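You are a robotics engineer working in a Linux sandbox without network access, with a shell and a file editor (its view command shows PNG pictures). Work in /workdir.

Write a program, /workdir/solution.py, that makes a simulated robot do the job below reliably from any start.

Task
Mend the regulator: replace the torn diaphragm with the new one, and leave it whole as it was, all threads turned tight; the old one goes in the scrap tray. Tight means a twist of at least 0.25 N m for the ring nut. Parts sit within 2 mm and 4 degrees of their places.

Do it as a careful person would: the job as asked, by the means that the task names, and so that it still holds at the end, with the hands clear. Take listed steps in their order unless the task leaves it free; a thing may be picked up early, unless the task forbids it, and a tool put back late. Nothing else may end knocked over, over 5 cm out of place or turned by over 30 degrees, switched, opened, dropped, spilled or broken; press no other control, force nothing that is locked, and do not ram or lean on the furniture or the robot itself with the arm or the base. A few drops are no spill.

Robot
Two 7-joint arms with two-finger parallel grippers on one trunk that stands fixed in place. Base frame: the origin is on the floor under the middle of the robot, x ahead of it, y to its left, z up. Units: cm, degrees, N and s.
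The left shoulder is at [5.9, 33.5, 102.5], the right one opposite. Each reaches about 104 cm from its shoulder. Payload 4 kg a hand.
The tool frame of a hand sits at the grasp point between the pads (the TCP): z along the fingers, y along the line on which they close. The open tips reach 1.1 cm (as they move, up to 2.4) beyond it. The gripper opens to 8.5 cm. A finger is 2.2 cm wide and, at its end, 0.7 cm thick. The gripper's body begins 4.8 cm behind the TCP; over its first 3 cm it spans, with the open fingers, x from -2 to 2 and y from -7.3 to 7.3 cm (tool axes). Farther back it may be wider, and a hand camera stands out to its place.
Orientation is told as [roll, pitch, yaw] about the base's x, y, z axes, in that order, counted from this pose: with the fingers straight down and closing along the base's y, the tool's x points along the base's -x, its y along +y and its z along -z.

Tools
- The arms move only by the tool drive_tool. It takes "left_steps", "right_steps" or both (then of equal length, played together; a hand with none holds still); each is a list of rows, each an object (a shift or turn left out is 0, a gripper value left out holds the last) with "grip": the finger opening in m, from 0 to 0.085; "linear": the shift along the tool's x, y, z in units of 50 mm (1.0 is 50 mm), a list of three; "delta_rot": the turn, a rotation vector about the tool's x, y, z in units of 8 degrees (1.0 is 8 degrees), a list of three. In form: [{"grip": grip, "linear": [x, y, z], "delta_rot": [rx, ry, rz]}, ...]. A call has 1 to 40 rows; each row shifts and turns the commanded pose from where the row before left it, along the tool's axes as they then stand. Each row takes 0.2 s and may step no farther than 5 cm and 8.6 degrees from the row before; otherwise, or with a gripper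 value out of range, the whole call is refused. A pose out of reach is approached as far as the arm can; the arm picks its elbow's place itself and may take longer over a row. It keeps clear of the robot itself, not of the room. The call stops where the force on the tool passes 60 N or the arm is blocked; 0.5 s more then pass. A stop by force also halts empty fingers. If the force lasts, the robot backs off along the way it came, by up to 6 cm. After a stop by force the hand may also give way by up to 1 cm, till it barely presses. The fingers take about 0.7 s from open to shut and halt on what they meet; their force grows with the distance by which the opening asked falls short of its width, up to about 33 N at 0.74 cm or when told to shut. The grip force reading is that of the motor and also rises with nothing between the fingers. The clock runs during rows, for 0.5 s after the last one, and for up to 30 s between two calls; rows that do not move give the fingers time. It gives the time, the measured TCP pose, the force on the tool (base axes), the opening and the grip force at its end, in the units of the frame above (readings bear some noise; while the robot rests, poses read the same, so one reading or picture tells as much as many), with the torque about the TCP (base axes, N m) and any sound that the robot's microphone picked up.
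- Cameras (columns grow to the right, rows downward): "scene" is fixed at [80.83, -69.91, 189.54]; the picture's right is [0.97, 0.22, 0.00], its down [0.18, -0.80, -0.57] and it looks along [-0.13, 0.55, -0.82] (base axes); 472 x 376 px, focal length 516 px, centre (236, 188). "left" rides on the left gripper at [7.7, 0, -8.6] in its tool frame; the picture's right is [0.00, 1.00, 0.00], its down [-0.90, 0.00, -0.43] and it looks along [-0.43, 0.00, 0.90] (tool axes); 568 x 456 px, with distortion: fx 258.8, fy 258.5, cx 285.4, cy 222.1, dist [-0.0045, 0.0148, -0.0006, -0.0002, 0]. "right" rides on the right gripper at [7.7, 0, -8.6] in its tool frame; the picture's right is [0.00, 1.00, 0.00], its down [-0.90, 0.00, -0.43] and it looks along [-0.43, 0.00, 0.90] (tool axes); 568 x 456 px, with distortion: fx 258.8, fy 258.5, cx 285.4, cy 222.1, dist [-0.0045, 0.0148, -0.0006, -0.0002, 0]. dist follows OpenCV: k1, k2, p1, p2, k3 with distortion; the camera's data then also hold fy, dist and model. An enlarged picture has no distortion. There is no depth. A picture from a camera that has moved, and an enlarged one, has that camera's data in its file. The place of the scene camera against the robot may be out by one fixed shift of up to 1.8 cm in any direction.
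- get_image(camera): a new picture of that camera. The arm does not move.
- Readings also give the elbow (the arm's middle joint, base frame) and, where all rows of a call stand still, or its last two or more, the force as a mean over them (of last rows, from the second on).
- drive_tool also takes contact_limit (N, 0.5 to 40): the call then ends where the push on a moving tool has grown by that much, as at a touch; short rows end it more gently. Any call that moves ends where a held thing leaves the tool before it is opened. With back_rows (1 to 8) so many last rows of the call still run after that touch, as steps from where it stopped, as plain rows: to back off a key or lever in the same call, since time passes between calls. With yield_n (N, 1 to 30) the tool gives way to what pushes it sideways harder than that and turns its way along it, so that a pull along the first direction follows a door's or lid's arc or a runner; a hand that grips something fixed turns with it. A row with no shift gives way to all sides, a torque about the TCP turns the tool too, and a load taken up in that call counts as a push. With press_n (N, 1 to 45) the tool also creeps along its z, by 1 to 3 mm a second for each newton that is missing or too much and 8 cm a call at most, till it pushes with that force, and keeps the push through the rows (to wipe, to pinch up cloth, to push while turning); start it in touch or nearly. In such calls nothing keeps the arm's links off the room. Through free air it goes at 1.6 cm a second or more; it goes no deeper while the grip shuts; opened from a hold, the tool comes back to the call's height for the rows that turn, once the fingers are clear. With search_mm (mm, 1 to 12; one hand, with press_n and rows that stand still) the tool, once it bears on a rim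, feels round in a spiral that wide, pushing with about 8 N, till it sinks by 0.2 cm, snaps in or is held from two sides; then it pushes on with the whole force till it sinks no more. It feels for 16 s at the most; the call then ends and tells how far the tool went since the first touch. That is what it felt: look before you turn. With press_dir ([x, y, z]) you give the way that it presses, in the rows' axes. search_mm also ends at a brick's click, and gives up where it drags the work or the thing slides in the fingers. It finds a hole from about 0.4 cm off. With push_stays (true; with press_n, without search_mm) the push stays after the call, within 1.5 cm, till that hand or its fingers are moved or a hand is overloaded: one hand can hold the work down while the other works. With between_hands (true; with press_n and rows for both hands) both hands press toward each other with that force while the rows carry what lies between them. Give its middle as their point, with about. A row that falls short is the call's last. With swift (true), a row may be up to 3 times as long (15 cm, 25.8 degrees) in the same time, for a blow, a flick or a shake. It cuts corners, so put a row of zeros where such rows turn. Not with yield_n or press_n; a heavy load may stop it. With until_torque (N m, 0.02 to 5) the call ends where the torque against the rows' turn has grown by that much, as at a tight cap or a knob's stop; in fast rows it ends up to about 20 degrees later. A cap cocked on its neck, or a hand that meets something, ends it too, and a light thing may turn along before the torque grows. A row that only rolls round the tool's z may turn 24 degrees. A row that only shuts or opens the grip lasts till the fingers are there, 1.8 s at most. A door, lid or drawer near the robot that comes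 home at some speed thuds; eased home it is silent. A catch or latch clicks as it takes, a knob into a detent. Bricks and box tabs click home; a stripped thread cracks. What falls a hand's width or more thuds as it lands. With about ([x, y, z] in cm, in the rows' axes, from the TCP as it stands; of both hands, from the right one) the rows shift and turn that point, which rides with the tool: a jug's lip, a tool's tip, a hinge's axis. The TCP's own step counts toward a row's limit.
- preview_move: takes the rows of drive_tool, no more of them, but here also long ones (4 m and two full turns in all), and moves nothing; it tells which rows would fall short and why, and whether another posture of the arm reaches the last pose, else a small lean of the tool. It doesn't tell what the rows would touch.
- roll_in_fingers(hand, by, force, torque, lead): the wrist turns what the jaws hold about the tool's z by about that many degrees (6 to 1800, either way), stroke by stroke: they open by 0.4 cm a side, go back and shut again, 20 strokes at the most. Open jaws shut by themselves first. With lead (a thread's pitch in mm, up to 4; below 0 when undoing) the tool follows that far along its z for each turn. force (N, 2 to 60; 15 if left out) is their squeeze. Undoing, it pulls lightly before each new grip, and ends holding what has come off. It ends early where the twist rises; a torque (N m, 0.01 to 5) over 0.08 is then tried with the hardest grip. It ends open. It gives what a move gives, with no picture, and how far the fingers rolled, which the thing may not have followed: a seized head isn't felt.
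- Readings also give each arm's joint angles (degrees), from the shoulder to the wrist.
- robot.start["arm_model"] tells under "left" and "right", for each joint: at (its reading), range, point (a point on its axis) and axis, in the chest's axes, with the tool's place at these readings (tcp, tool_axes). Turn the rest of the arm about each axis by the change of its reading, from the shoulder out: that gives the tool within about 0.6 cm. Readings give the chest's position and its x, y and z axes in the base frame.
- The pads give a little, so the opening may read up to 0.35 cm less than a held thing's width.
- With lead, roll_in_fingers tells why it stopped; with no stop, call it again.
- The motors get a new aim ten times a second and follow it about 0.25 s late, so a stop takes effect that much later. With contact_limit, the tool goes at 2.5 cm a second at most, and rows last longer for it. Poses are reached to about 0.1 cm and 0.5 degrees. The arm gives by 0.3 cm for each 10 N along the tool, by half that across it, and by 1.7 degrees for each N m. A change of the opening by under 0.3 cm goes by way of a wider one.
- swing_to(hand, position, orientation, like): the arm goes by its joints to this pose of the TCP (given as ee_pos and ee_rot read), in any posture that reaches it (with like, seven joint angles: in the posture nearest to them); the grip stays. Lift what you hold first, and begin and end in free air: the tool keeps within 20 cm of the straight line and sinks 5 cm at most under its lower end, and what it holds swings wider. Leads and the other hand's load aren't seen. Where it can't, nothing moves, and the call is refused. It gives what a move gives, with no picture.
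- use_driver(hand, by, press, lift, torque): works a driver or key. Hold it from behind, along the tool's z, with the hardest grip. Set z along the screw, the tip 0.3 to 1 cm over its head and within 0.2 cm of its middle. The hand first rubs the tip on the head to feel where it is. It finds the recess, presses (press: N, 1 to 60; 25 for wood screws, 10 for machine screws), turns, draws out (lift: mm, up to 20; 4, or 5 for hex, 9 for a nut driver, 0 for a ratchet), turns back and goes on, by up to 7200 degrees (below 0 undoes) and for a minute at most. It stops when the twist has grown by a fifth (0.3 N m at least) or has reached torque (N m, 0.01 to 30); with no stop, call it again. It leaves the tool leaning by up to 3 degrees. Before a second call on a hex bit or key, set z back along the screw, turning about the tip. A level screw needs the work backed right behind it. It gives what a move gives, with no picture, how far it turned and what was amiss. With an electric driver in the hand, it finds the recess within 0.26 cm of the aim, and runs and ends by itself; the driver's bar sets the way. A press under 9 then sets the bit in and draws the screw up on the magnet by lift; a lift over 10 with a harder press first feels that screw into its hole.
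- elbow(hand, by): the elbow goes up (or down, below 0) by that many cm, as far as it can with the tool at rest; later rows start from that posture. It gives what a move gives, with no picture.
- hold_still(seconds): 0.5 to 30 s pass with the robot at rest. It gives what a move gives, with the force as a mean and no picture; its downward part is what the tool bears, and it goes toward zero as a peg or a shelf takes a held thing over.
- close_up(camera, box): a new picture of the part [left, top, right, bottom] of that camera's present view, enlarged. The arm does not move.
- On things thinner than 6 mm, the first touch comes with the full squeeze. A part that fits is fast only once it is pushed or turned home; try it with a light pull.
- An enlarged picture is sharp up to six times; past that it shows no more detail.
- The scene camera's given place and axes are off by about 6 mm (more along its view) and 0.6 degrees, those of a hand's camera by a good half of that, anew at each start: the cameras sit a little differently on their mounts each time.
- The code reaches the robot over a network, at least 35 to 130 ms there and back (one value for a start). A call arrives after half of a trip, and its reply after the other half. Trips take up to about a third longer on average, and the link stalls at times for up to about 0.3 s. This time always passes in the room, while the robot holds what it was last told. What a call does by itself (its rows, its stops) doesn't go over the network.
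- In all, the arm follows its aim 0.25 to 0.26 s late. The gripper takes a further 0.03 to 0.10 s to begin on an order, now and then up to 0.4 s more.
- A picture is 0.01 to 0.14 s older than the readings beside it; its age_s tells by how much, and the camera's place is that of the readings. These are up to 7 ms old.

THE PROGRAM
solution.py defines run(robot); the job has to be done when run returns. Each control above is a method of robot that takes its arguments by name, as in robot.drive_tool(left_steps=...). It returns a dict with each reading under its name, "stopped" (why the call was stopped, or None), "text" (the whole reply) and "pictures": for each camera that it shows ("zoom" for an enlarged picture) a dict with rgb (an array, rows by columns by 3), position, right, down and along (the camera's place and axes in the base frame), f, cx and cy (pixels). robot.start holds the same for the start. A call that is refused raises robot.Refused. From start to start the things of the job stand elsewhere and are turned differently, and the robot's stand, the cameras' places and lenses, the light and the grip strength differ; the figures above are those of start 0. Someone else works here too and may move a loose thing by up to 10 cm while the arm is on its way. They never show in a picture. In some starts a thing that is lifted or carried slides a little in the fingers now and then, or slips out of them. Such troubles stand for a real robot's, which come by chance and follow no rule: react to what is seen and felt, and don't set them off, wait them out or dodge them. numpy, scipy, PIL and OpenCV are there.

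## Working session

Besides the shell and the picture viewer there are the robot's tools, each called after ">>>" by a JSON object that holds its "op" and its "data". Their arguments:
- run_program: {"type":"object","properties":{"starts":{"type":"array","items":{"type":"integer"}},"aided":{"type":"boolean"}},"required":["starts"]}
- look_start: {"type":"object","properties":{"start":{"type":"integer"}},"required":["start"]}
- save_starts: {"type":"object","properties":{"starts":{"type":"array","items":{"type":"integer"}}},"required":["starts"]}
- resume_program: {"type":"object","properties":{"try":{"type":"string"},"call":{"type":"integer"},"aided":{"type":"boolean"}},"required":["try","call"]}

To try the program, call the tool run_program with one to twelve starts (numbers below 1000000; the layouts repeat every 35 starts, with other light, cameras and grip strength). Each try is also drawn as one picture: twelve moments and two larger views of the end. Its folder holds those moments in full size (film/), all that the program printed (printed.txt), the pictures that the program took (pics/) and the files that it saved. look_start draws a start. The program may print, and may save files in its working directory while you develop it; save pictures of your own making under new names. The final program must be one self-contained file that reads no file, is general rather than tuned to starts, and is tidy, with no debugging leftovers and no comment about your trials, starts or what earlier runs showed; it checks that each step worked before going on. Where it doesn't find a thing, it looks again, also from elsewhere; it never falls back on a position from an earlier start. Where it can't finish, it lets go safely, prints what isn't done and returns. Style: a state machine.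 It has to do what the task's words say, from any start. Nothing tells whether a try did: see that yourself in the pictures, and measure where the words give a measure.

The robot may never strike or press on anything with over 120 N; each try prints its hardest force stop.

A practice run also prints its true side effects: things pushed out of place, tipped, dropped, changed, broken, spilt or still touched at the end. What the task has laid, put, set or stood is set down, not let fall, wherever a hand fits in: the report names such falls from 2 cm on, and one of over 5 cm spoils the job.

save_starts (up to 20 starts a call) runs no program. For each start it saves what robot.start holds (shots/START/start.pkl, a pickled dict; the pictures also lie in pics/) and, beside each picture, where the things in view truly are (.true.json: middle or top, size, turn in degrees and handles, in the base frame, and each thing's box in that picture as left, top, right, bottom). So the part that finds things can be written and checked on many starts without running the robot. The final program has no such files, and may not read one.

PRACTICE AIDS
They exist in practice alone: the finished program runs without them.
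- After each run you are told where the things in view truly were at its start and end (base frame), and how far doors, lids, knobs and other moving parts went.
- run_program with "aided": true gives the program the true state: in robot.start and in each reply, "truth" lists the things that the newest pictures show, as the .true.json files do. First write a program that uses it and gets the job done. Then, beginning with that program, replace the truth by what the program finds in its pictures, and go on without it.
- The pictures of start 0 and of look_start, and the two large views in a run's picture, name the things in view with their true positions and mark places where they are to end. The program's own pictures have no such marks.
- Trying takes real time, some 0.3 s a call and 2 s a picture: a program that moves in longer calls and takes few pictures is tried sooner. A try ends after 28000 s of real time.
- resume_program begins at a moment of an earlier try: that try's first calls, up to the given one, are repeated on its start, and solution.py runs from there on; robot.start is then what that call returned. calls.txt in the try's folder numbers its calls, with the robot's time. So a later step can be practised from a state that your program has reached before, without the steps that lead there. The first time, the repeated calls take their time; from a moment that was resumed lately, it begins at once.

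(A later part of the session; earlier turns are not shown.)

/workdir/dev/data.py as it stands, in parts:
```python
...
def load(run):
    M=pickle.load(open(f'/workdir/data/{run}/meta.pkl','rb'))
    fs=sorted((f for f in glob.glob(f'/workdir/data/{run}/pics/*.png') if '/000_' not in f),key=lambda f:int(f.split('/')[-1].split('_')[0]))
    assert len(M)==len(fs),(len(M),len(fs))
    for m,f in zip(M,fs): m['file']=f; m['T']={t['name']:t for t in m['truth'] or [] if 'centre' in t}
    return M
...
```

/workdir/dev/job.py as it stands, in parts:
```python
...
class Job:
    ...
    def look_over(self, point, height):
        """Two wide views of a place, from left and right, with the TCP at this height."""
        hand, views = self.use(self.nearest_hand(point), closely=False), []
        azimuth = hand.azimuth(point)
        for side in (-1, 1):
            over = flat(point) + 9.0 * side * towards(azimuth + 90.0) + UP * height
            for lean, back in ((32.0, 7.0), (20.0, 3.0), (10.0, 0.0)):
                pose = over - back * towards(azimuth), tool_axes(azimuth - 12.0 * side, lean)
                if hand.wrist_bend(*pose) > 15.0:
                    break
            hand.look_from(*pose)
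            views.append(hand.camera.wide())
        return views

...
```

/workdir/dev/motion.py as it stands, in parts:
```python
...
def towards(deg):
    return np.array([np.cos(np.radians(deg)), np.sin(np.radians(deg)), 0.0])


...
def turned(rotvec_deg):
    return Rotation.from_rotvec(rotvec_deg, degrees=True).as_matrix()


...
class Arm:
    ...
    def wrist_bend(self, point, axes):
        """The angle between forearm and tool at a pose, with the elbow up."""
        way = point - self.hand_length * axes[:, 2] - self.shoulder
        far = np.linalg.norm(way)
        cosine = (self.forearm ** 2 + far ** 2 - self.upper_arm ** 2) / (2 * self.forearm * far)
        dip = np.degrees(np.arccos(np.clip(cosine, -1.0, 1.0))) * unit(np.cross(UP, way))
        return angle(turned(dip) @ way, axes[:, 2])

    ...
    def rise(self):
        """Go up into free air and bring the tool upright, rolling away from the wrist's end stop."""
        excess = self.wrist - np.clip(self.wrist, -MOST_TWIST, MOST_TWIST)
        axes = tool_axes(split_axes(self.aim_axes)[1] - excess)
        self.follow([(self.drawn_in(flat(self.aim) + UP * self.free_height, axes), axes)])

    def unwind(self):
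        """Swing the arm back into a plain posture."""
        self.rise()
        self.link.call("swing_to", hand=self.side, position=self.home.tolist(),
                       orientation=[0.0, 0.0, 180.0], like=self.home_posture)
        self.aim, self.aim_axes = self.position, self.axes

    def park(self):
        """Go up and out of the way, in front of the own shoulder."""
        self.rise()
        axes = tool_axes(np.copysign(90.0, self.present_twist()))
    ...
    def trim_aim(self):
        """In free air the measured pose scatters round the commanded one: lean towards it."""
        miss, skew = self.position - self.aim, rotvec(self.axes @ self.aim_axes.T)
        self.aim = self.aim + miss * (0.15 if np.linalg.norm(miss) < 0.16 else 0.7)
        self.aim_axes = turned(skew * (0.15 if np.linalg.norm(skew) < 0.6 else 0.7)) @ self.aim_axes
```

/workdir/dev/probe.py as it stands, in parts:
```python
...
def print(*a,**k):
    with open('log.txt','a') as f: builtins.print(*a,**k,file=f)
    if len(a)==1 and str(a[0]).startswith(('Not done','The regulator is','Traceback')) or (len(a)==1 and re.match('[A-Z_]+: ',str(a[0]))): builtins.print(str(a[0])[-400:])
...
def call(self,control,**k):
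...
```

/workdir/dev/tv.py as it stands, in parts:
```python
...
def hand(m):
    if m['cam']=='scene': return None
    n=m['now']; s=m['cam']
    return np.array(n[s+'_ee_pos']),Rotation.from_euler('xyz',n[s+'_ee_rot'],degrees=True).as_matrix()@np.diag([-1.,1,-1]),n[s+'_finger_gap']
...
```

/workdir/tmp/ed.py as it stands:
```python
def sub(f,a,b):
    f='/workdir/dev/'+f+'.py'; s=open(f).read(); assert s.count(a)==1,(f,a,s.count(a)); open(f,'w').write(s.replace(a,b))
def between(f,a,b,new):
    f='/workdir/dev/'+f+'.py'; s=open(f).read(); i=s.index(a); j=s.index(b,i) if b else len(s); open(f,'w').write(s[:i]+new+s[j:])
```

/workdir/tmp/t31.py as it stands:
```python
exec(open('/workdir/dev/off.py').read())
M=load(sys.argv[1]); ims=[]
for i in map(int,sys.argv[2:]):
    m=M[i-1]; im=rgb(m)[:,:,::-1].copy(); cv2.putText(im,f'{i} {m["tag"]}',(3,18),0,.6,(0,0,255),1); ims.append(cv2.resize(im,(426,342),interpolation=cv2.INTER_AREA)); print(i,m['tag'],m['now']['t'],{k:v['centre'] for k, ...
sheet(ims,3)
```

```bash
cd /workdir; export OMP_NUM_THREADS=1; cat > tmp/t32.py <<'EOF'
import pickle, glob, sys, numpy as np
np.set_printoptions(precision=3, suppress=True, linewidth=200)
segs=[]
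for f in sorted(glob.glob('/workdir/data/%s*/aims.pkl'%sys.argv[1])):
    A=pickle.load(open(f,'rb')); cur=[]; last=None
    for t,side,tag,a0,p,a1,sk,cor,nc,ns,J in A:
        if last is None or last!=(side,ns):
            if cur: segs.append(cur)
            cur=[]; tot=np.zeros(3); rt=np.zeros(3)
        last=(side,ns)
        cur.append((p-a0+tot, tot.copy(), sk+rt, rt.copy(), t, tag, f, p, nc)); tot=tot+a1-a0; rt=rt+cor
    segs.append(cur)
print(len(segs),[len(s) for s in segs if len(s)>8])
for lag in (1,2,3,5,8,12,20):
    d=np.array([s[i+lag][0]-s[i][0] for s in segs for i in range(len(s)-lag)])
    r=np.array([s[i+lag][2]-s[i][2] for s in segs for i in range(len(s)-lag)])
    print(lag,len(d),'pos',d.std(0)/2**.5,'robust',1.4826*np.median(abs(d),0)/2**.5,'rot',r.std(0)/2**.5,1.4826*np.median(abs(r),0)/2**.5)
if len(sys.argv)>2:
  for s in sorted(segs,key=len)[-3:]:
    print(s[0][6])
    for x in s[:45]: print(x[8],'%.0f'%x[4],x[5][:16].ljust(16),x[0],x[1],x[2],x[7].round())
EOF
python3 tmp/t32.py 043 v
```

```text
104 [18, 25, 11, 22, 24, 11, 14, 27, 39, 15, 24, 13, 41, 40, 14, 12, 16, 24, 12, 14, 12, 18, 24, 12, 14, 12, 18, 24, 12, 14, 31, 24, 14, 24, 25, 14, 25, 26, 15, 22, 17, 25, 16, 24, 11, 14, 28, 10, 11, 15, 42, 13, 34, 22]
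1 1108 pos [0.06  0.066 0.069] robust [0.052 0.053 0.055] rot [0.095 0.1   0.111] [0.062 0.075 0.084]
2 1007 pos [0.071 0.074 0.077] robust [0.062 0.062 0.066] rot [0.118 0.122 0.125] [0.1   0.104 0.106]
3 942 pos [0.074 0.076 0.082] robust [0.067 0.063 0.071] rot [0.127 0.129 0.134] [0.121 0.13  0.123]
5 818 pos [0.072 0.078 0.085] robust [0.068 0.068 0.076] rot [0.138 0.134 0.139] [0.138 0.139 0.134]
8 646 pos [0.076 0.076 0.09 ] robust [0.073 0.064 0.079] rot [0.135 0.135 0.145] [0.138 0.147 0.154]
12 436 pos [0.079 0.078 0.09 ] robust [0.071 0.073 0.087] rot [0.133 0.134 0.142] [0.142 0.142 0.145]
20 186 pos [0.089 0.076 0.098] robust [0.091 0.08  0.09 ] rot [0.139 0.14  0.147] [0.139 0.147 0.152]
/workdir/data/043_start2/aims.pkl
3 8 SURVEY           [ 0.068  0.096 -0.052] [0. 0. 0.] [0.319 0.153 0.094] [ 57. -14. 107.]
4 9 SURVEY           [-0.041  0.081  0.037] [ 0.01   0.014 -0.008] [0.241 0.063 0.302] [ 56. -14. 107.]
5 11 SURVEY           [0.053 0.061 0.054] [ 0.002  0.024 -0.001] [ 0.219 -0.135 -0.207] [ 47.   1. 107.]
6 16 SURVEY           [-0.041  0.049 -0.009] [0.01  0.03  0.007] [ 0.195  0.18  -0.022] [ 51.  -6. 104.]
7 17 SURVEY           [-0.028  0.002 -0.017] [0.002 0.033 0.005] [ 0.158  0.291 -0.228] [51. -6. 98.]
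8 20 SURVEY           [-0.154 -0.014  0.016] [-0.002  0.028  0.002] [0.011 0.262 0.171] [58. -3. 95.]
9 21 SURVEY           [ 0.033 -0.03   0.008] [-0.025  0.022  0.004] [-0.061  0.208  0.3  ] [58. -3. 91.]
10 24 SURVEY           [-0.097 -0.    -0.143] [-0.016  0.014  0.004] [0.021 0.153 0.283] [58. -3. 96.]
11 27 SURVEY           [-0.072  0.03   0.074] [-0.073  0.004 -0.099] [-0.029  0.136 -0.044] [57. -2. 97.]
12 28 SURVEY           [-0.061 -0.062  0.025] [-0.072  0.022  0.022] [-0.028  0.237  0.137] [57. -2. 96.]
13 32 SURVEY           [ 0.     0.055 -0.005] [-0.07   0.009  0.023] [-0.077 -0.049  0.148] [57. -2. 96.]
14 33 SURVEY           [0.011 0.132 0.122] [-0.06   0.016  0.019] [-0.009 -0.026 -0.042] [57. -2. 89.]
15 34 SURVEY           [-0.059  0.092  0.104] [-0.01   0.097  0.091] [ 0.042 -0.111  0.058] [57. -2. 90.]
16 36 SURVEY           [-0.017 -0.027 -0.024] [-0.018  0.097  0.093] [0.122 0.072 0.138] [57. -2. 90.]
17 37 SURVEY           [-0.067  0.016  0.034] [-0.017  0.01   0.011] [ 0.137  0.073 -0.051] [57. -2. 90.]
18 38 SURVEY           [ 0.083  0.016 -0.013] [-0.025  0.011  0.014] [ 0.148 -0.026 -0.051] [57. -2. 96.]
19 41 SURVEY           [-0.008 -0.083  0.013] [-0.009  0.011  0.01 ] [0.226 0.207 0.013] [57. -2. 96.]
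20 42 SURVEY           [-0.039 -0.046 -0.025] [-0.008 -0.003  0.011] [0.005 0.022 0.109] [59. -4. 96.]
21 44 SURVEY           [ 0.037 -0.193 -0.179] [-0.013 -0.009  0.005] [ 0.04  -0.063  0.177] [59. -4. 90.]
22 52 SEARCH new diaph [-0.033  0.147 -0.01 ] [ 0.022 -0.138 -0.124] [-0.012  0.228  0.001] [ 63. -29.  90.]
23 54 SEARCH new diaph [-0.071  0.077  0.   ] [-0.016  0.062 -0.044] [-0.025  0.255 -0.009] [ 63. -29.  90.]
24 56 SEARCH new diaph [-0.021  0.038  0.066] [-0.025  0.064 -0.037] [-0.035 -0.1   -0.172] [ 59. -12.  90.]
25 60 SEARCH new diaph [0.076 0.092 0.16 ] [-0.024  0.06  -0.022] [0.13  0.04  0.241] [ 67. -21.  85.]
26 60 SEARCH new diaph [ 0.096 -0.066  0.254] [0.046 0.082 0.105] [0.239 0.003 0.175] [ 67. -21.  84.]
27 64 SEARCH new diaph [0.039 0.123 0.06 ] [ 0.081 -0.022  0.209] [ 0.006 -0.06   0.36 ] [ 64. -21.  83.]
28 65 SEARCH new diaph [-0.05   0.094  0.052] [0.052 0.08  0.104] [0.047 0.137 0.238] [ 64. -21.  83.]
29 66 SEARCH new diaph [-0.03   0.004  0.095] [0.037 0.082 0.097] [0.067 0.039 0.238] [ 64. -21.  83.]
30 70 SEARCH new diaph [-0.021 -0.019  0.135] [0.027 0.07  0.096] [0.214 0.185 0.273] [ 67. -20.  83.]
31 74 UNSCREW          [0.059 0.011 0.076] [0.02  0.057 0.102] [0.214 0.185 0.173] [ 67. -20.  84.]
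32 81 UNSCREW          [0.072 0.099 0.063] [0.026 0.05  0.098] [-0.054 -0.068 -0.085] [57. -2. 87.]
33 84 UNSCREW          [ 0.059 -0.014  0.018] [0.033 0.057 0.093] [-0.045  0.003 -0.023] [57. -2. 81.]
40 103 UNSCREW          [0.039 0.066 0.072] [0.037 0.047 0.082] [ 0.144 -0.062 -0.035] [57. -2. 82.]
41 104 UNSCREW          [0.074 0.038 0.159] [0.037 0.049 0.08 ] [ 0.137 -0.089  0.033] [57. -2. 82.]
48 124 UNSCREW          [0.034 0.018 0.142] [0.042 0.048 0.092] [ 0.009 -0.151 -0.27 ] [57. -2. 82.]
49 125 UNSCREW          [0.058 0.022 0.123] [0.041 0.043 0.1  ] [ 0.008 -0.195 -0.027] [57. -2. 82.]
56 146 UNSCREW          [0.038 0.002 0.143] [0.044 0.04  0.103] [ 0.102 -0.228 -0.331] [57. -2. 82.]
57 146 UNSCREW          [0.019 0.023 0.197] [0.043 0.034 0.109] [ 0.193 -0.318 -0.187] [57. -2. 82.]
62 161 LAY_ASIDE ring n [0.019 0.043 0.286] [0.039 0.033 0.122] [ 0.403 -0.221  0.314] [57. -2. 89.]
63 163 LAY_ASIDE ring n [0.134 0.116 0.198] [0.025 0.04  0.237] [0.096 0.04  0.169] [66.  2. 79.]
64 164 LAY_ASIDE ring n [0.05  0.047 0.181] [0.042 0.052 0.231] [0.09  0.063 0.195] [66.  2. 78.]
/workdir/data/043_start1/aims.pkl
118 301 UNCOVER          [-0.013 -0.141 -0.122] [0. 0. 0.] [-0.026  0.096 -0.1  ] [ 57.  51. 103.]
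119 304 UNCOVER          [-0.231 -0.209  0.018] [-0.009 -0.098 -0.086] [-0.107  0.401 -0.115] [57. 51. 84.]
120 305 UNCOVER          [-0.227 -0.239 -0.139] [-0.165 -0.176 -0.013] [-0.123  0.459 -0.13 ] [57. 51. 81.]
121 307 UNCOVER          [-0.287 -0.258 -0.038] [-0.174 -0.185 -0.032] [-0.123  0.459 -0.13 ] [57. 51. 78.]
122 309 UNCOVER          [-0.267 -0.258 -0.028] [-0.191 -0.196 -0.033] [-0.097  0.362 -0.13 ] [57. 51. 78.]
123 311 UNCOVER          [-0.227 -0.168 -0.088] [-0.202 -0.206 -0.032] [-0.097  0.362 -0.13 ] [57. 51. 85.]
124 313 UNCOVER          [-0.279 -0.173 -0.227] [-0.206 -0.2   -0.041] [-0.203  0.372 -0.339] [58. 46. 83.]
125 315 UNCOVER          [-0.269 -0.223 -0.247] [-0.257 -0.181 -0.171] [-0.202  0.372 -0.439] [58. 46. 83.]
126 316 UNCOVER          [-0.149 -0.363 -0.207] [-0.259 -0.188 -0.182] [-0.132  0.301 -0.439] [58. 46. 88.]
127 317 SEARCH bonnet    [-0.159 -0.343 -0.348] [-0.182 -0.31  -0.2  ] [-0.202  0.372 -0.439] [58. 46. 88.]
128 319 SEARCH bonnet    [-0.235 -0.312 -0.187] [-0.178 -0.315 -0.222] [-0.131  0.506 -0.316] [53. 36. 90.]
129 322 SEARCH bonnet    [-0.401 -0.255 -0.382] [-0.187 -0.315 -0.217] [ 0.045  0.427 -0.274] [49. 53. 90.]
130 322 SEARCH bonnet    [-0.34  -0.234 -0.297] [-0.336 -0.273 -0.332] [ 0.069  0.443 -0.177] [49. 53. 90.]
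131 327 SEARCH bonnet    [-0.202 -0.295 -0.242] [-0.337 -0.267 -0.327] [-0.168  0.38  -0.353] [58. 45. 87.]
132 328 SEARCH bonnet    [-0.218 -0.254 -0.198] [-0.243 -0.287 -0.267] [-0.182  0.385 -0.37 ] [58. 46. 87.]
133 329 SEARCH bonnet    [-0.188 -0.274 -0.319] [-0.239 -0.282 -0.257] [-0.182  0.385 -0.37 ] [58. 46. 87.]
134 332 SEARCH bonnet    [-0.256 -0.273 -0.258] [-0.231 -0.281 -0.266] [-0.345  0.512 -0.268] [55. 46. 87.]
135 334 SEARCH bonnet    [-0.319 -0.242 -0.297] [-0.235 -0.28  -0.265] [-0.288  0.558 -0.431] [55. 46. 84.]
136 335 SEARCH bonnet    [-0.239 -0.192 -0.264] [-0.248 -0.274 -0.27 ] [-0.239  0.364 -0.431] [55. 46. 87.]
137 339 SEARCH bonnet    [-0.306 -0.286 -0.333] [-0.246 -0.262 -0.269] [-0.036  0.545 -0.337] [57. 47. 87.]
138 340 SEARCH bonnet    [-0.224 -0.289 -0.249] [-0.255 -0.265 -0.278] [-0.158  0.426 -0.338] [57. 47. 86.]
139 344 SEARCH spring    [-0.144 -0.239 -0.294] [-0.251 -0.269 -0.274] [-0.017  0.425 -0.429] [58. 47. 87.]
140 348 SEARCH spring    [-0.317 -0.355 -0.272] [-0.235 -0.264 -0.277] [-0.064  0.47  -0.349] [53. 40. 90.]
141 351 SEARCH spring    [-0.103 -0.28  -0.191] [-0.247 -0.278 -0.276] [-0.016  0.245 -0.25 ] [47. 57. 90.]
142 352 SEARCH spring    [-0.213 -0.382 -0.262] [-0.147 -0.279 -0.217] [-0.096  0.305 -0.189] [47. 57. 90.]
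143 356 SEARCH spring    [-0.314 -0.273 -0.258] [-0.156 -0.295 -0.224] [-0.069  0.585 -0.461] [57. 50. 86.]
144 356 SEARCH spring    [-0.285 -0.218 -0.189] [-0.267 -0.28  -0.248] [-0.063  0.615 -0.283] [57. 50. 86.]
145 358 SEARCH spring    [-0.335 -0.238 -0.2  ] [-0.27  -0.27  -0.239] [-0.082  0.517 -0.292] [57. 50. 87.]
146 361 SEARCH spring    [-0.256 -0.308 -0.144] [-0.279 -0.265 -0.233] [-0.15   0.334 -0.223] [55. 50. 87.]
147 362 SEARCH spring    [-0.322 -0.364 -0.172] [-0.276 -0.272 -0.22 ] [-0.191  0.409 -0.308] [55. 50. 83.]
148 364 SEARCH spring    [-0.212 -0.374 -0.06 ] [-0.283 -0.286 -0.213] [-0.07   0.345 -0.374] [55. 50. 87.]
149 368 SEARCH spring    [-0.172 -0.371 -0.204] [-0.233 -0.348 -0.106] [ 0.042  0.291 -0.167] [57. 51. 86.]
150 368 SEARCH spring    [-0.232 -0.405 -0.141] [-0.224 -0.351 -0.121] [-0.368  0.383 -0.38 ] [57. 51. 85.]
151 370 RECHECK torn dia [-0.262 -0.405 -0.157] [-0.225 -0.359 -0.124] [-0.293  0.317 -0.371] [57. 51. 86.]
152 377 RECHECK torn dia [-0.238 -0.328 -0.169] [-0.231 -0.366 -0.129] [-0.372  0.342 -0.236] [47. 43. 89.]
153 381 RECHECK torn dia [-0.239 -0.383 -0.194] [-0.232 -0.36  -0.135] [-0.303  0.452 -0.049] [44. 43. 89.]
154 382 RECHECK torn dia [-0.169 -0.406 -0.226] [-0.233 -0.364 -0.144] [-0.255  0.584 -0.177] [44. 43. 89.]
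155 383 RECHECK torn dia [-0.169 -0.406 -0.195] [-0.223 -0.37  -0.156] [-0.229  0.488 -0.177] [44. 43. 89.]
156 387 RECHECK torn dia [-0.31  -0.36  -0.283] [-0.215 -0.376 -0.162] [-0.214  0.289 -0.143] [46. 45. 89.]
157 390 SCRAP            [-0.28 -0.3  -0.43] [-0.23  -0.373 -0.18 ] [-0.426  0.338 -0.152] [ 46.  45. 108.]
158 392 SCRAP            [-0.235 -0.452 -0.135] [-0.265 -0.322 -0.355] [-0.146  0.198 -0.416] [ 36.  33. 117.]
/workdir/data/043_start73/aims.pkl
3 5 SURVEY           [-0.01   0.    -0.012] [0. 0. 0.] [0.1 0.  0. ] [ 49.  24. 103.]
4 10 SURVEY           [-0.132 -0.064  0.014] [-0.002  0.    -0.002] [0.085 0.292 0.02 ] [ 54.   0. 106.]
5 12 SURVEY           [ 0.131 -0.091  0.076] [-0.021 -0.01   0.001] [ 0.032 -0.087 -0.024] [ 62.  16. 106.]
6 13 SURVEY           [ 0.098 -0.189  0.039] [ 0.086 -0.067  0.053] [ 0.094 -0.027  0.072] [ 62.  16. 106.]
7 15 SURVEY           [0.161 0.018 0.05 ] [ 0.088 -0.085  0.051] [ 0.115 -0.02   0.061] [ 58.   9. 103.]
8 16 SURVEY           [-0.088 -0.057  0.061] [ 0.099 -0.07   0.051] [0.048 0.011 0.018] [58.  8. 97.]
9 19 SURVEY           [-0.068 -0.086  0.098] [-0.032 -0.061  0.058] [ 0.048 -0.088  0.101] [64.  4. 94.]
10 20 SURVEY           [-0.074 -0.049  0.019] [-0.037 -0.065  0.064] [ 0.148 -0.004  0.131] [64.  4. 91.]
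11 22 SURVEY           [-0.024 -0.119  0.045] [-0.043 -0.062  0.057] [ 0.048 -0.004  0.031] [65.  4. 96.]
13 29 SURVEY           [-0.01  -0.102 -0.016] [-0.04  -0.071  0.055] [-0.078  0.171  0.21 ] [65.  5. 96.]
14 30 SURVEY           [-0.196  0.033 -0.007] [-0.035 -0.076  0.045] [-0.098  0.198  0.135] [64.  6. 89.]
15 31 SURVEY           [-0.036  0.003 -0.033] [-0.147  0.     0.008] [-0.098  0.198  0.035] [65.  6. 90.]
16 34 SURVEY           [-0.031 -0.071  0.05 ] [-0.131  0.001  0.002] [ 0.066 -0.006  0.139] [65.  5. 90.]
17 35 SURVEY           [-0.101  0.169  0.048] [-0.116 -0.01   0.009] [ 0.066 -0.006  0.039] [65.  6. 96.]
18 37 SURVEY           [-0.015 -0.156  0.164] [-0.105  0.116  0.036] [-0.026 -0.169  0.043] [65.  5. 96.]
19 38 SURVEY           [ 0.047 -0.036  0.084] [-0.042 -0.074  0.126] [-0.058 -0.105  0.038] [65.  6. 96.]
20 40 SURVEY           [ 0.119 -0.045 -0.043] [-0.029 -0.069  0.12 ] [0.338 0.241 0.002] [64.  3. 95.]
21 41 SURVEY           [-0.037 -0.078 -0.054] [ 0.075 -0.052  0.006] [0.181 0.074 0.065] [63.  3. 89.]
22 47 SEARCH new diaph [-0.067 -0.048 -0.   ] [ 0.058 -0.056 -0.003] [-0.038  0.077  0.123] [63.  3. 89.]
23 50 SEARCH new diaph [-0.157 -0.174 -0.014] [ 0.039 -0.055 -0.002] [ 0.224  0.031 -0.053] [50. 10. 90.]
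24 51 SEARCH new diaph [-0.135 -0.097 -0.052] [-0.098 -0.138 -0.011] [ 0.249  0.028 -0.071] [50. 10. 90.]
25 53 SEARCH new diaph [-0.035 -0.308 -0.059] [-0.104 -0.132 -0.017] [-0.042  0.124 -0.101] [56. 27. 90.]
26 54 SEARCH new diaph [-0.117 -0.191 -0.098] [-0.056 -0.255 -0.046] [-0.016  0.224  0.079] [56. 27. 90.]
27 57 SEARCH new diaph [ 0.029 -0.047  0.187] [-0.065 -0.245 -0.054] [-0.078 -0.055 -0.171] [59. 16. 85.]
28 58 SEARCH new diaph [ 0.045 -0.039  0.007] [ 0.001 -0.107  0.115] [-0.1   -0.076  0.   ] [58. 16. 83.]
29 62 SEARCH new diaph [ 0.133 -0.217  0.149] [ 0.008 -0.096  0.098] [-0.155  0.094  0.25 ] [56. 17. 83.]
30 63 SEARCH new diaph [ 0.031 -0.061  0.125] [ 0.096 -0.181  0.133] [-0.152  0.199  0.189] [56. 17. 83.]
31 64 SEARCH new diaph [ 0.151 -0.021  0.123] [ 0.086 -0.163  0.132] [-0.182  0.103  0.189] [56. 18. 83.]
32 67 SEARCH new diaph [-0.045 -0.09   0.073] [ 0.096 -0.141  0.131] [-0.048  0.075  0.201] [59. 17. 83.]
33 68 SEARCH new diaph [-0.044 -0.064  0.123] [-0.003 -0.106  0.091] [-0.124 -0.044  0.028] [59. 17. 84.]
34 72 UNSCREW          [-0.094  0.036  0.096] [-0.009 -0.099  0.095] [-0.124 -0.044  0.028] [59. 17. 84.]
35 79 UNSCREW          [ 0.011 -0.07  -0.016] [-0.022 -0.079  0.096] [-0.119  0.236  0.039] [64.  5. 87.]
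36 82 UNSCREW          [ 0.006 -0.149 -0.122] [-0.017 -0.078  0.079] [-0.126  0.265  0.234] [64.  5. 81.]
43 102 UNSCREW          [ 0.016 -0.099  0.128] [-0.001 -0.127 -0.062] [-0.246 -0.075  0.092] [64.  5. 82.]
44 103 UNSCREW          [-0.016 -0.028  0.054] [ 0.011 -0.107  0.071] [-0.18  -0.048  0.258] [64.  5. 82.]
51 122 UNSCREW          [-0.116 -0.168  0.119] [ 0.007 -0.095  0.069] [ 0.256 -0.143 -0.125] [64.  5. 82.]
52 123 UNSCREW          [-0.089 -0.167  0.104] [-0.012 -0.106  0.076] [ 0.302 -0.191  0.146] [64.  5. 82.]
59 145 UNSCREW          [-0.039 -0.127 -0.07 ] [-0.023 -0.115  0.08 ] [-0.135 -0.096 -0.133] [64.  5. 82.]
60 146 UNSCREW          [-0.073 -0.168 -0.   ] [-0.025 -0.117  0.058] [-0.099 -0.142  0.121] [64.  5. 82.]
65 160 LAY_ASIDE ring n [-0.003 -0.258  0.084] [-0.033 -0.125  0.049] [-0.018 -0.046 -0.079] [64.  5. 89.]
66 163 LAY_ASIDE ring n [-0.138 -0.203  0.07 ] [-0.028 -0.145  0.054] [ 0.144 -0.415  0.299] [63. -7. 78.]
67 164 LAY_ASIDE ring n [-0.004 -0.142  0.203] [-0.045 -0.154  0.057] [0.089 0.022 0.337] [63. -7. 78.]
```

```bash
cd /workdir; export OMP_NUM_THREADS=1; cat > tmp/t33.py <<'EOF'
exec(open('/workdir/tmp/t32.py').read().split("print(len(segs)")[0])
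def sim(f,k):
    E=[];E5=[]
    for s in segs:
        est=np.zeros(3); n=0
        for i,x in enumerate(s):
            m=x[k]-est; (E if i>=3 else E5).append(m); g,n=f(m,n); est=est+g*m
    return np.sqrt(np.mean(np.square(E),0)), np.sqrt(np.mean(np.square(E5),0))
print('old',sim(lambda m,n:(0.15 if np.linalg.norm(m)<.16 else .7,0),0),sim(lambda m,n:(0.15 if np.linalg.norm(m)<.6 else .7,0),2))
for cap in (3,4,6,9):
  for n0 in (0,1):
    def f(m,n,lim=.4):
        if np.linalg.norm(m)>lim: n=0
        n=min(n+1,cap); return 1/(n+(n0 if n<cap else 0)),n
    print(cap,n0,sim(f,0),sim(lambda m,n:f(m,n,.8),2))
m=np.array([np.linalg.norm(s[0][0]) for s in segs]); print(np.sort(m))
for r in ('1','7'):
    A=pickle.load(open(f'/workdir/data/043_start{r}/aims.pkl','rb'))
    for a in A:
        if (250<a[0]<304 if r=='1' else 265<a[0]<305): print(r,a[0],a[1],a[2],a[3].round(1),a[4].round(1),a[-1])
EOF
python3 tmp/t33.py 043; grep -n -B6 -A6 swing runs/043_start1/calls.txt | head -60
```

```text
old (array([0.078, 0.084, 0.089]), array([0.101, 0.104, 0.106])) (array([0.137, 0.139, 0.146]), array([0.153, 0.168, 0.161]))
3 0 (array([0.076, 0.082, 0.087]), array([0.102, 0.107, 0.114])) (array([0.131, 0.136, 0.14 ]), array([0.138, 0.156, 0.158]))
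3 1 (array([0.076, 0.08 , 0.085]), array([0.101, 0.107, 0.104])) (array([0.13 , 0.134, 0.139]), array([0.139, 0.155, 0.152]))
4 0 (array([0.076, 0.082, 0.088]), array([0.102, 0.107, 0.114])) (array([0.133, 0.138, 0.141]), array([0.138, 0.156, 0.158]))
4 1 (array([0.076, 0.08 , 0.086]), array([0.101, 0.107, 0.104])) (array([0.132, 0.136, 0.14 ]), array([0.139, 0.155, 0.152]))
6 0 (array([0.077, 0.082, 0.09 ]), array([0.102, 0.107, 0.114])) (array([0.136, 0.14 , 0.144]), array([0.138, 0.156, 0.158]))
6 1 (array([0.077, 0.08 , 0.088]), array([0.101, 0.107, 0.104])) (array([0.135, 0.139, 0.143]), array([0.139, 0.155, 0.152]))
9 0 (array([0.078, 0.082, 0.092]), array([0.102, 0.107, 0.114])) (array([0.139, 0.142, 0.146]), array([0.138, 0.156, 0.158]))
9 1 (array([0.078, 0.081, 0.091]), array([0.101, 0.107, 0.104])) (array([0.137, 0.141, 0.145]), array([0.139, 0.155, 0.152]))
[0.003 0.013 0.016 0.017 0.024 0.029 0.029 0.029 0.032 0.033 0.036 0.039 0.041 0.043 0.045 0.051 0.051 0.051 0.052 0.061 0.07  0.073 0.073 0.077 0.079 0.082 0.083 0.083 0.088 0.088 0.096 0.098 0.099
 0.1   0.101 0.101 0.101 0.101 0.102 0.102 0.103 0.105 0.106 0.106 0.111 0.115 0.122 0.124 0.126 0.127 0.129 0.131 0.132 0.137 0.142 0.145 0.146 0.15  0.151 0.151 0.153 0.154 0.156 0.157 0.158 0.158
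 0.16  0.16  0.162 0.163 0.177 0.178 0.179 0.186 0.187 0.207 0.215 0.218 0.224 0.23  0.23  0.231 0.231 0.241 0.242 0.255 0.257 0.258 0.263 0.277 0.284 0.308 0.31  0.316 0.323 0.355 0.399 0.404 0.411
 0.441 0.474 0.503 0.508 0.508]
1 252.9 left SEARCH spring [ 44.9  32.7 112.9] [ 44.9  32.7 113. ] [ -5.8  -7.8 -19.4 106.2  21.   57.7 -48.9]
1 255.9 left SEARCH spring [44.9 32.7 90. ] [45.  32.6 89.9] [   2.7   14.6  -17.3  136.1   78.8   27.  -117.4]
1 258.6 left SEARCH spring [39.6 52.7 90. ] [39.5 52.6 89.9] [-81.9  18.3 -41.  135.7 121.8 -10.8 -82.3]
1 259.5 left SEARCH spring [39.6 52.7 90. ] [39.6 52.7 89.9] [-81.2  18.3 -40.4 135.5 122.  -10.9 -82.7]
1 263.0 left SEARCH spring [59.8 33.9 90. ] [59.9 33.8 90.1] [  47.5   36.4   58.4  114.4  125.2  -21.1 -157.9]
1 263.9 left SEARCH spring [59.8 33.9 90. ] [59.8 33.9 90.1] [  47.2   36.1   58.1  114.7  125.   -20.6 -157.5]
1 266.0 left SEARCH spring [56.5 51.6 90. ] [56.6 51.5 90. ] [-16.6  26.8  17.3 113.7 114.3 -26.5 -91.3]
1 272.9 left SEARCH spring [34.3 22.6 90. ] [34.1 22.8 90.2] [  96.9   88.6  133.3  138.3  118.8  -84.3 -168.2]
1 273.7 left SEARCH spring [34.3 22.6 90. ] [34.2 22.5 90. ] [  96.8   88.9  132.7  137.8  118.4  -84.7 -168.7]
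1 275.9 left SEARCH spring [ 34.3  22.6 108.5] [ 34.3  22.6 108.6] [  84.4   44.5  124.9  101.7  143.6 -104.3 -144.4]
1 280.6 left UNCOVER  [56.9 51.  91.2] [57.2 50.9 91.3] [  16.1   58.2   80.5   79.3  122.7  -87.6 -135.3]
1 282.1 left UNCOVER  [56.9 51.  83.7] [57.  50.9 83.7] [  16.1   64.2   77.2   84.9  117.1  -80.9 -131.5]
1 285.3 left UNCOVER  [ 56.9  51.  108.5] [ 56.9  51.1 108.2] [  10.5   47.7   83.2   56.9  129.7 -107.2 -145.2]
1 301.0 left UNCOVER  [ 56.9  51.  103.5] [ 56.9  50.9 103.4] [-12.   32.9  14.3  64.   -7.7  84.1  10. ]
1 303.6 left UNCOVER  [56.9 51.  83.7] [56.7 50.9 83.8] [-12.7  43.   11.9  83.5  -9.8  54.9  12.3]
7 265.1 left SEARCH spring [50.3 -2.9 90. ] [50.2 -2.9 89.9] [ 30.6  31.7 -23.3 107.1  65.9  29.9 -84.9]
7 265.9 left SEARCH spring [50.3 -2.9 90.6] [50.2 -2.8 90.5] [ 30.   31.2 -24.  106.7  64.6  30.5 -83.4]
7 268.1 left SEARCH spring [59.2 12.7 96. ] [59.2 12.8 96.1] [-26.9  38.5 -62.8 101.9  45.2  32.1 -11.8]
7 270.4 left SEARCH spring [50.3 -2.9 90.6] [50.3 -2.8 90.6] [ 29.7  31.4 -24.8 106.4  65.1  31.5 -83.8]
7 271.2 left SEARCH spring [50.3 -2.9 90. ] [50.3 -2.9 90. ] [ 30.1  32.  -24.2 106.8  66.2  30.8 -84.9]
7 272.1 left SEARCH spring [50.3 -2.9 90.6] [50.2 -2.8 90.6] [ 29.6  31.4 -24.9 106.4  64.9  31.4 -83.5]
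7 274.8 left SEARCH spring [59.2 12.7 96. ] [59.2 12.6 96. ] [-26.5  38.7 -62.6 101.7  45.3  32.4 -12.1]
7 277.7 left SEARCH spring [38.   8.8 90.5] [38.1  8.8 90.5] [  53.1   13.3    1.3  135.    73.9   20.4 -108.2]
7 279.2 left SEARCH spring [38.   8.8 90. ] [38.1  8.9 90. ] [  53.4   13.9    1.7  135.5   76.5   19.9 -110.8]
7 281.6 left SEARCH spring [45.4 25.2 90. ] [45.2 25.4 90. ] [-28.1  16.3 -27.7 134.8 112.6 -13.4 -76.7]
7 282.4 left SEARCH spring [45.4 25.2 90. ] [45.4 25.2 90. ] [-27.2  16.4 -27.4 134.6 112.7 -13.  -77.5]
7 286.2 left SEARCH spring [ 45.4  25.2 112.2] [ 45.3  24.8 112. ] [  29.7   12.2   23.4   79.7  175.4  -89.1 -150.8]
7 287.2 left SEARCH spring [ 45.4  24.9 112.2] [ 45.4  24.9 112.2] [  28.    12.1   21.5   79.4  175.8  -89.2 -135. ]
7 289.6 left UNCOVER  [ 53.9  10.5 104.7] [ 53.9  10.4 104.6] [  51.6   37.3   54.    65.4  150.7  -90.6 -154.1]
7 292.3 left UNCOVER  [53.9 10.5 84.4] [53.8 10.5 84.4] [  51.6   48.1   47.6   86.8  141.6  -62.5 -145.1]
7 294.9 left UNCOVER  [ 53.9  10.5 112.2] [ 54.   10.5 112.3] [  47.1   35.8   52.3   51.   151.7 -103.2 -147.9]
130-130 239.5 s drive_tool
131-131 240.4 s drive_tool
132-132 240.5 s get_image
133-133 243.2 s drive_tool
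134-134 244.1 s drive_tool
135-135 246.5 s drive_tool
136:136 251.0 s swing_to
137-137 252.9 s drive_tool
138-138 255.9 s drive_tool
139-139 256.0 s get_image
140-140 258.6 s drive_tool
141-141 259.5 s drive_tool
142-142 259.6 s get_image
--
148-148 272.9 s drive_tool
149-149 273.7 s drive_tool
150-150 275.9 s drive_tool
151-151 280.6 s drive_tool
152-152 282.1 s drive_tool
153-153 285.3 s drive_tool
154:154 297.4 s swing_to
155-155 301.0 s drive_tool
156-156 303.6 s drive_tool
157-157 303.8 s close_up
158-158 305.1 s drive_tool
159-159 306.9 s drive_tool
160-160 308.9 s drive_tool
```

```bash
cd /workdir; cat dev/motion.py > solution.py; cat >> solution.py <<'EOF'

def run(robot):
    print(robot.start['left_ee_pos'], robot.start['left_joint angles'])
    home=np.array([35.9,33.5,116.5]); like=[-6.0, 15.5, -38.1, 86.6, 9.6, 81.2, 0]
    for d in ([0,0,0],[18,0,0],[10,20,0],[10,-15,0],[22,10,-4]):
        try:
            r=robot.swing_to(hand='left',position=(home+d).tolist(),orientation=[0,0,180],like=like); print(d,'ok',r['left_joint angles'],r['t']); break
        except robot.Refused as e: print(d,e)
EOF
grep -n "28[67]\.[0-9] s" runs/043_start7/calls.txt
```

```text
171:171 286.2 s drive_tool
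172:172 287.2 s drive_tool
```

>>> {"op": "resume_program", "data": {"try": "043_start1", "call": 150}}

```text
start 1: the program ran to its end; ended at 294 s after 1 calls; force stops 0; side effects: none; picture: runs/044_start1/film.png
truly, at the start (base frame, cm): diaphragm middle [61.1, 32.2, 75.1], turned -88.0 degrees; bonnet middle [47.0, 44.0, 82.3], turned 0.0 degrees; ring nut middle [47.0, 44.0, 80.2], turned 0.0 degrees; scrap tray top [70.6, 49.5, 74.4], turned 21.0 degrees; regulator leaflet middle [62.0, 72.3, 87.3], turned 14.0 degrees; scrap tray middle [70.6, 49.5, 75.2], turned 21.0 degrees
truly, at the end (base frame, cm): diaphragm middle [61.1, 32.2, 75.1], turned -88.0 degrees; bonnet middle [56.9, 51.0, 76.4], turned 1.0 degrees; ring nut middle [50.1, 53.1, 74.8], turned -156.0 degrees; torn diaphragm middle [47.0, 44.0, 80.7], turned 0.0 degrees; scrap tray top [70.6, 49.5, 74.4], turned 21.0 degrees
[34.39, 22.54, 108.59] [82.7, 46.0, 125.8, 101.6, 142.6, -105.9, -142.2]
[0, 0, 0] ok [-31.9, -1.3, -29.4, 85.9, -0.7, 95.1, 2.4] 293.5
```

```bash
cd /workdir/tmp; export OMP_NUM_THREADS=1; cat > t34.py <<'EOF'
exec(open('/workdir/tmp/t33.py').read().split("print('old'")[0])
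for g,l,G in ((.25,.28,.7),(.3,.3,.7),(.25,.33,.7),(.3,.35,.8),(.2,.25,.6)):
    print(g,l,sim(lambda m,n:(g if np.linalg.norm(m)<l else G,0),0))
EOF
python3 t34.py 043; cat > e.py <<'EOF'
from ed import *
sub('motion','''        self.rise()
        self.link.call("swing_to", hand=self.side, position=self.home.tolist(),
                       orientation=[0.0, 0.0, 180.0], like=self.home_posture)
        self.aim, self.aim_axes = self.position, self.axes
''','''        self.rise()
        for place in (self.home, self.home + 18.0 * towards(0.0)):
            with suppress(Trouble):
                self.link.call("swing_to", hand=self.side, position=place.tolist(),
                               orientation=[0.0, 0.0, 180.0], like=self.home_posture)
                break
        self.aim, self.aim_axes = self.position, self.axes
''')
sub('motion','''        self.aim = self.aim + miss * (0.15 if np.linalg.norm(miss) < 0.16 else 0.7)
        self.aim_axes = turned(skew * (0.15 if np.linalg.norm(skew) < 0.6 else 0.7)) @ self.aim_axes
''','''        self.aim = self.aim + miss * (0.25 if np.linalg.norm(miss) < 0.3 else 0.7)
        self.aim_axes = turned(skew * (0.25 if np.linalg.norm(skew) < 0.7 else 0.7)) @ self.aim_axes
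''')
sub('job','if hand.wrist_bend(*pose) > 15.0:','if hand.wrist_bend(*pose) > 33.0:')
EOF
python3 e.py; cd ..; sed -n '/355 SEARCH spring/,/445/p' runs/043_start7/log.txt; python3 tmp/t31.py 043_start7 47 48 49 50 51 52
```

```text
0.25 0.28 (array([0.077, 0.082, 0.088]), array([0.1  , 0.108, 0.108]))
0.3 0.3 (array([0.077, 0.082, 0.087]), array([0.1  , 0.108, 0.107]))
0.25 0.33 (array([0.077, 0.083, 0.087]), array([0.102, 0.107, 0.106]))
0.3 0.35 (array([0.077, 0.083, 0.086]), array([0.101, 0.106, 0.106]))
0.2 0.25 (array([0.077, 0.083, 0.089]), array([0.1  , 0.108, 0.107]))
355 SEARCH spring
  LOCATE#57 spring at [54.62 10.94 74.53] -> (array([53.81, 10.3 , 75.73]), 'tilt 0') true ([53.9, 10.3, 75.7], 0) 1.0s
445 RECHECK torn diaphragm
47 SEARCH spring 370.5 {'diaphragm': [55.6, -9.5, 75.1], 'spring': [53.9, 10.3, 75.7], 'bonnet': [52.8, -2.6, 76.4], 'ring nut': [46.8, 1.4, 74.8], 'torn diaphragm': [60.8, 1.5, 80.7], 'scrap tray': [70.8, -15.8, 75.2], 'regulator leaflet': [82.1, 5.7, 87.3]}
48 SEARCH spring 372.7 {'diaphragm': [55.6, -9.5, 75.1], 'spring': [53.9, 10.3, 75.7], 'bonnet': [52.8, -2.6, 76.4], 'ring nut': [46.8, 1.4, 74.8], 'torn diaphragm': [60.8, 1.5, 80.7], 'regulator leaflet': [82.1, 5.7, 87.3], 'scrap tray': [70.8, -15.8, 75.2]}
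49 SEARCH spring 375.4 {'diaphragm': [55.6, -9.5, 75.1], 'spring': [53.9, 10.3, 75.7], 'bonnet': [52.8, -2.6, 76.4], 'ring nut': [46.8, 1.4, 74.8], 'torn diaphragm': [60.8, 1.5, 80.7], 'scrap tray': [70.8, -15.8, 75.2], 'regulator leaflet': [82.1, 5.7, 87.3]}
50 SEARCH spring 380.7 {'diaphragm': [55.6, -9.5, 75.1], 'spring': [53.9, 10.3, 75.7], 'bonnet': [52.8, -2.6, 76.4], 'ring nut': [46.8, 1.4, 74.8], 'torn diaphragm': [60.8, 1.5, 80.7], 'regulator leaflet': [82.1, 5.7, 87.3], 'scrap tray': [70.8, -15.8, 75.2]}
51 SEARCH spring 384.3 {'diaphragm': [55.6, -9.5, 75.1], 'spring': [53.9, 10.3, 75.7], 'bonnet': [52.8, -2.6, 76.4], 'ring nut': [46.8, 1.4, 74.8], 'torn diaphragm': [60.8, 1.5, 80.7], 'scrap tray': [70.8, -15.8, 75.2], 'regulator leaflet': [82.1, 5.7, 87.3]}
52 SEARCH spring 387.1 {'diaphragm': [55.6, -9.5, 75.1], 'spring': [53.9, 10.3, 75.7], 'bonnet': [52.8, -2.6, 76.4], 'ring nut': [46.8, 1.4, 74.8], 'torn diaphragm': [60.8, 1.5, 80.7], 'regulator leaflet': [82.1, 5.7, 87.3]}
```

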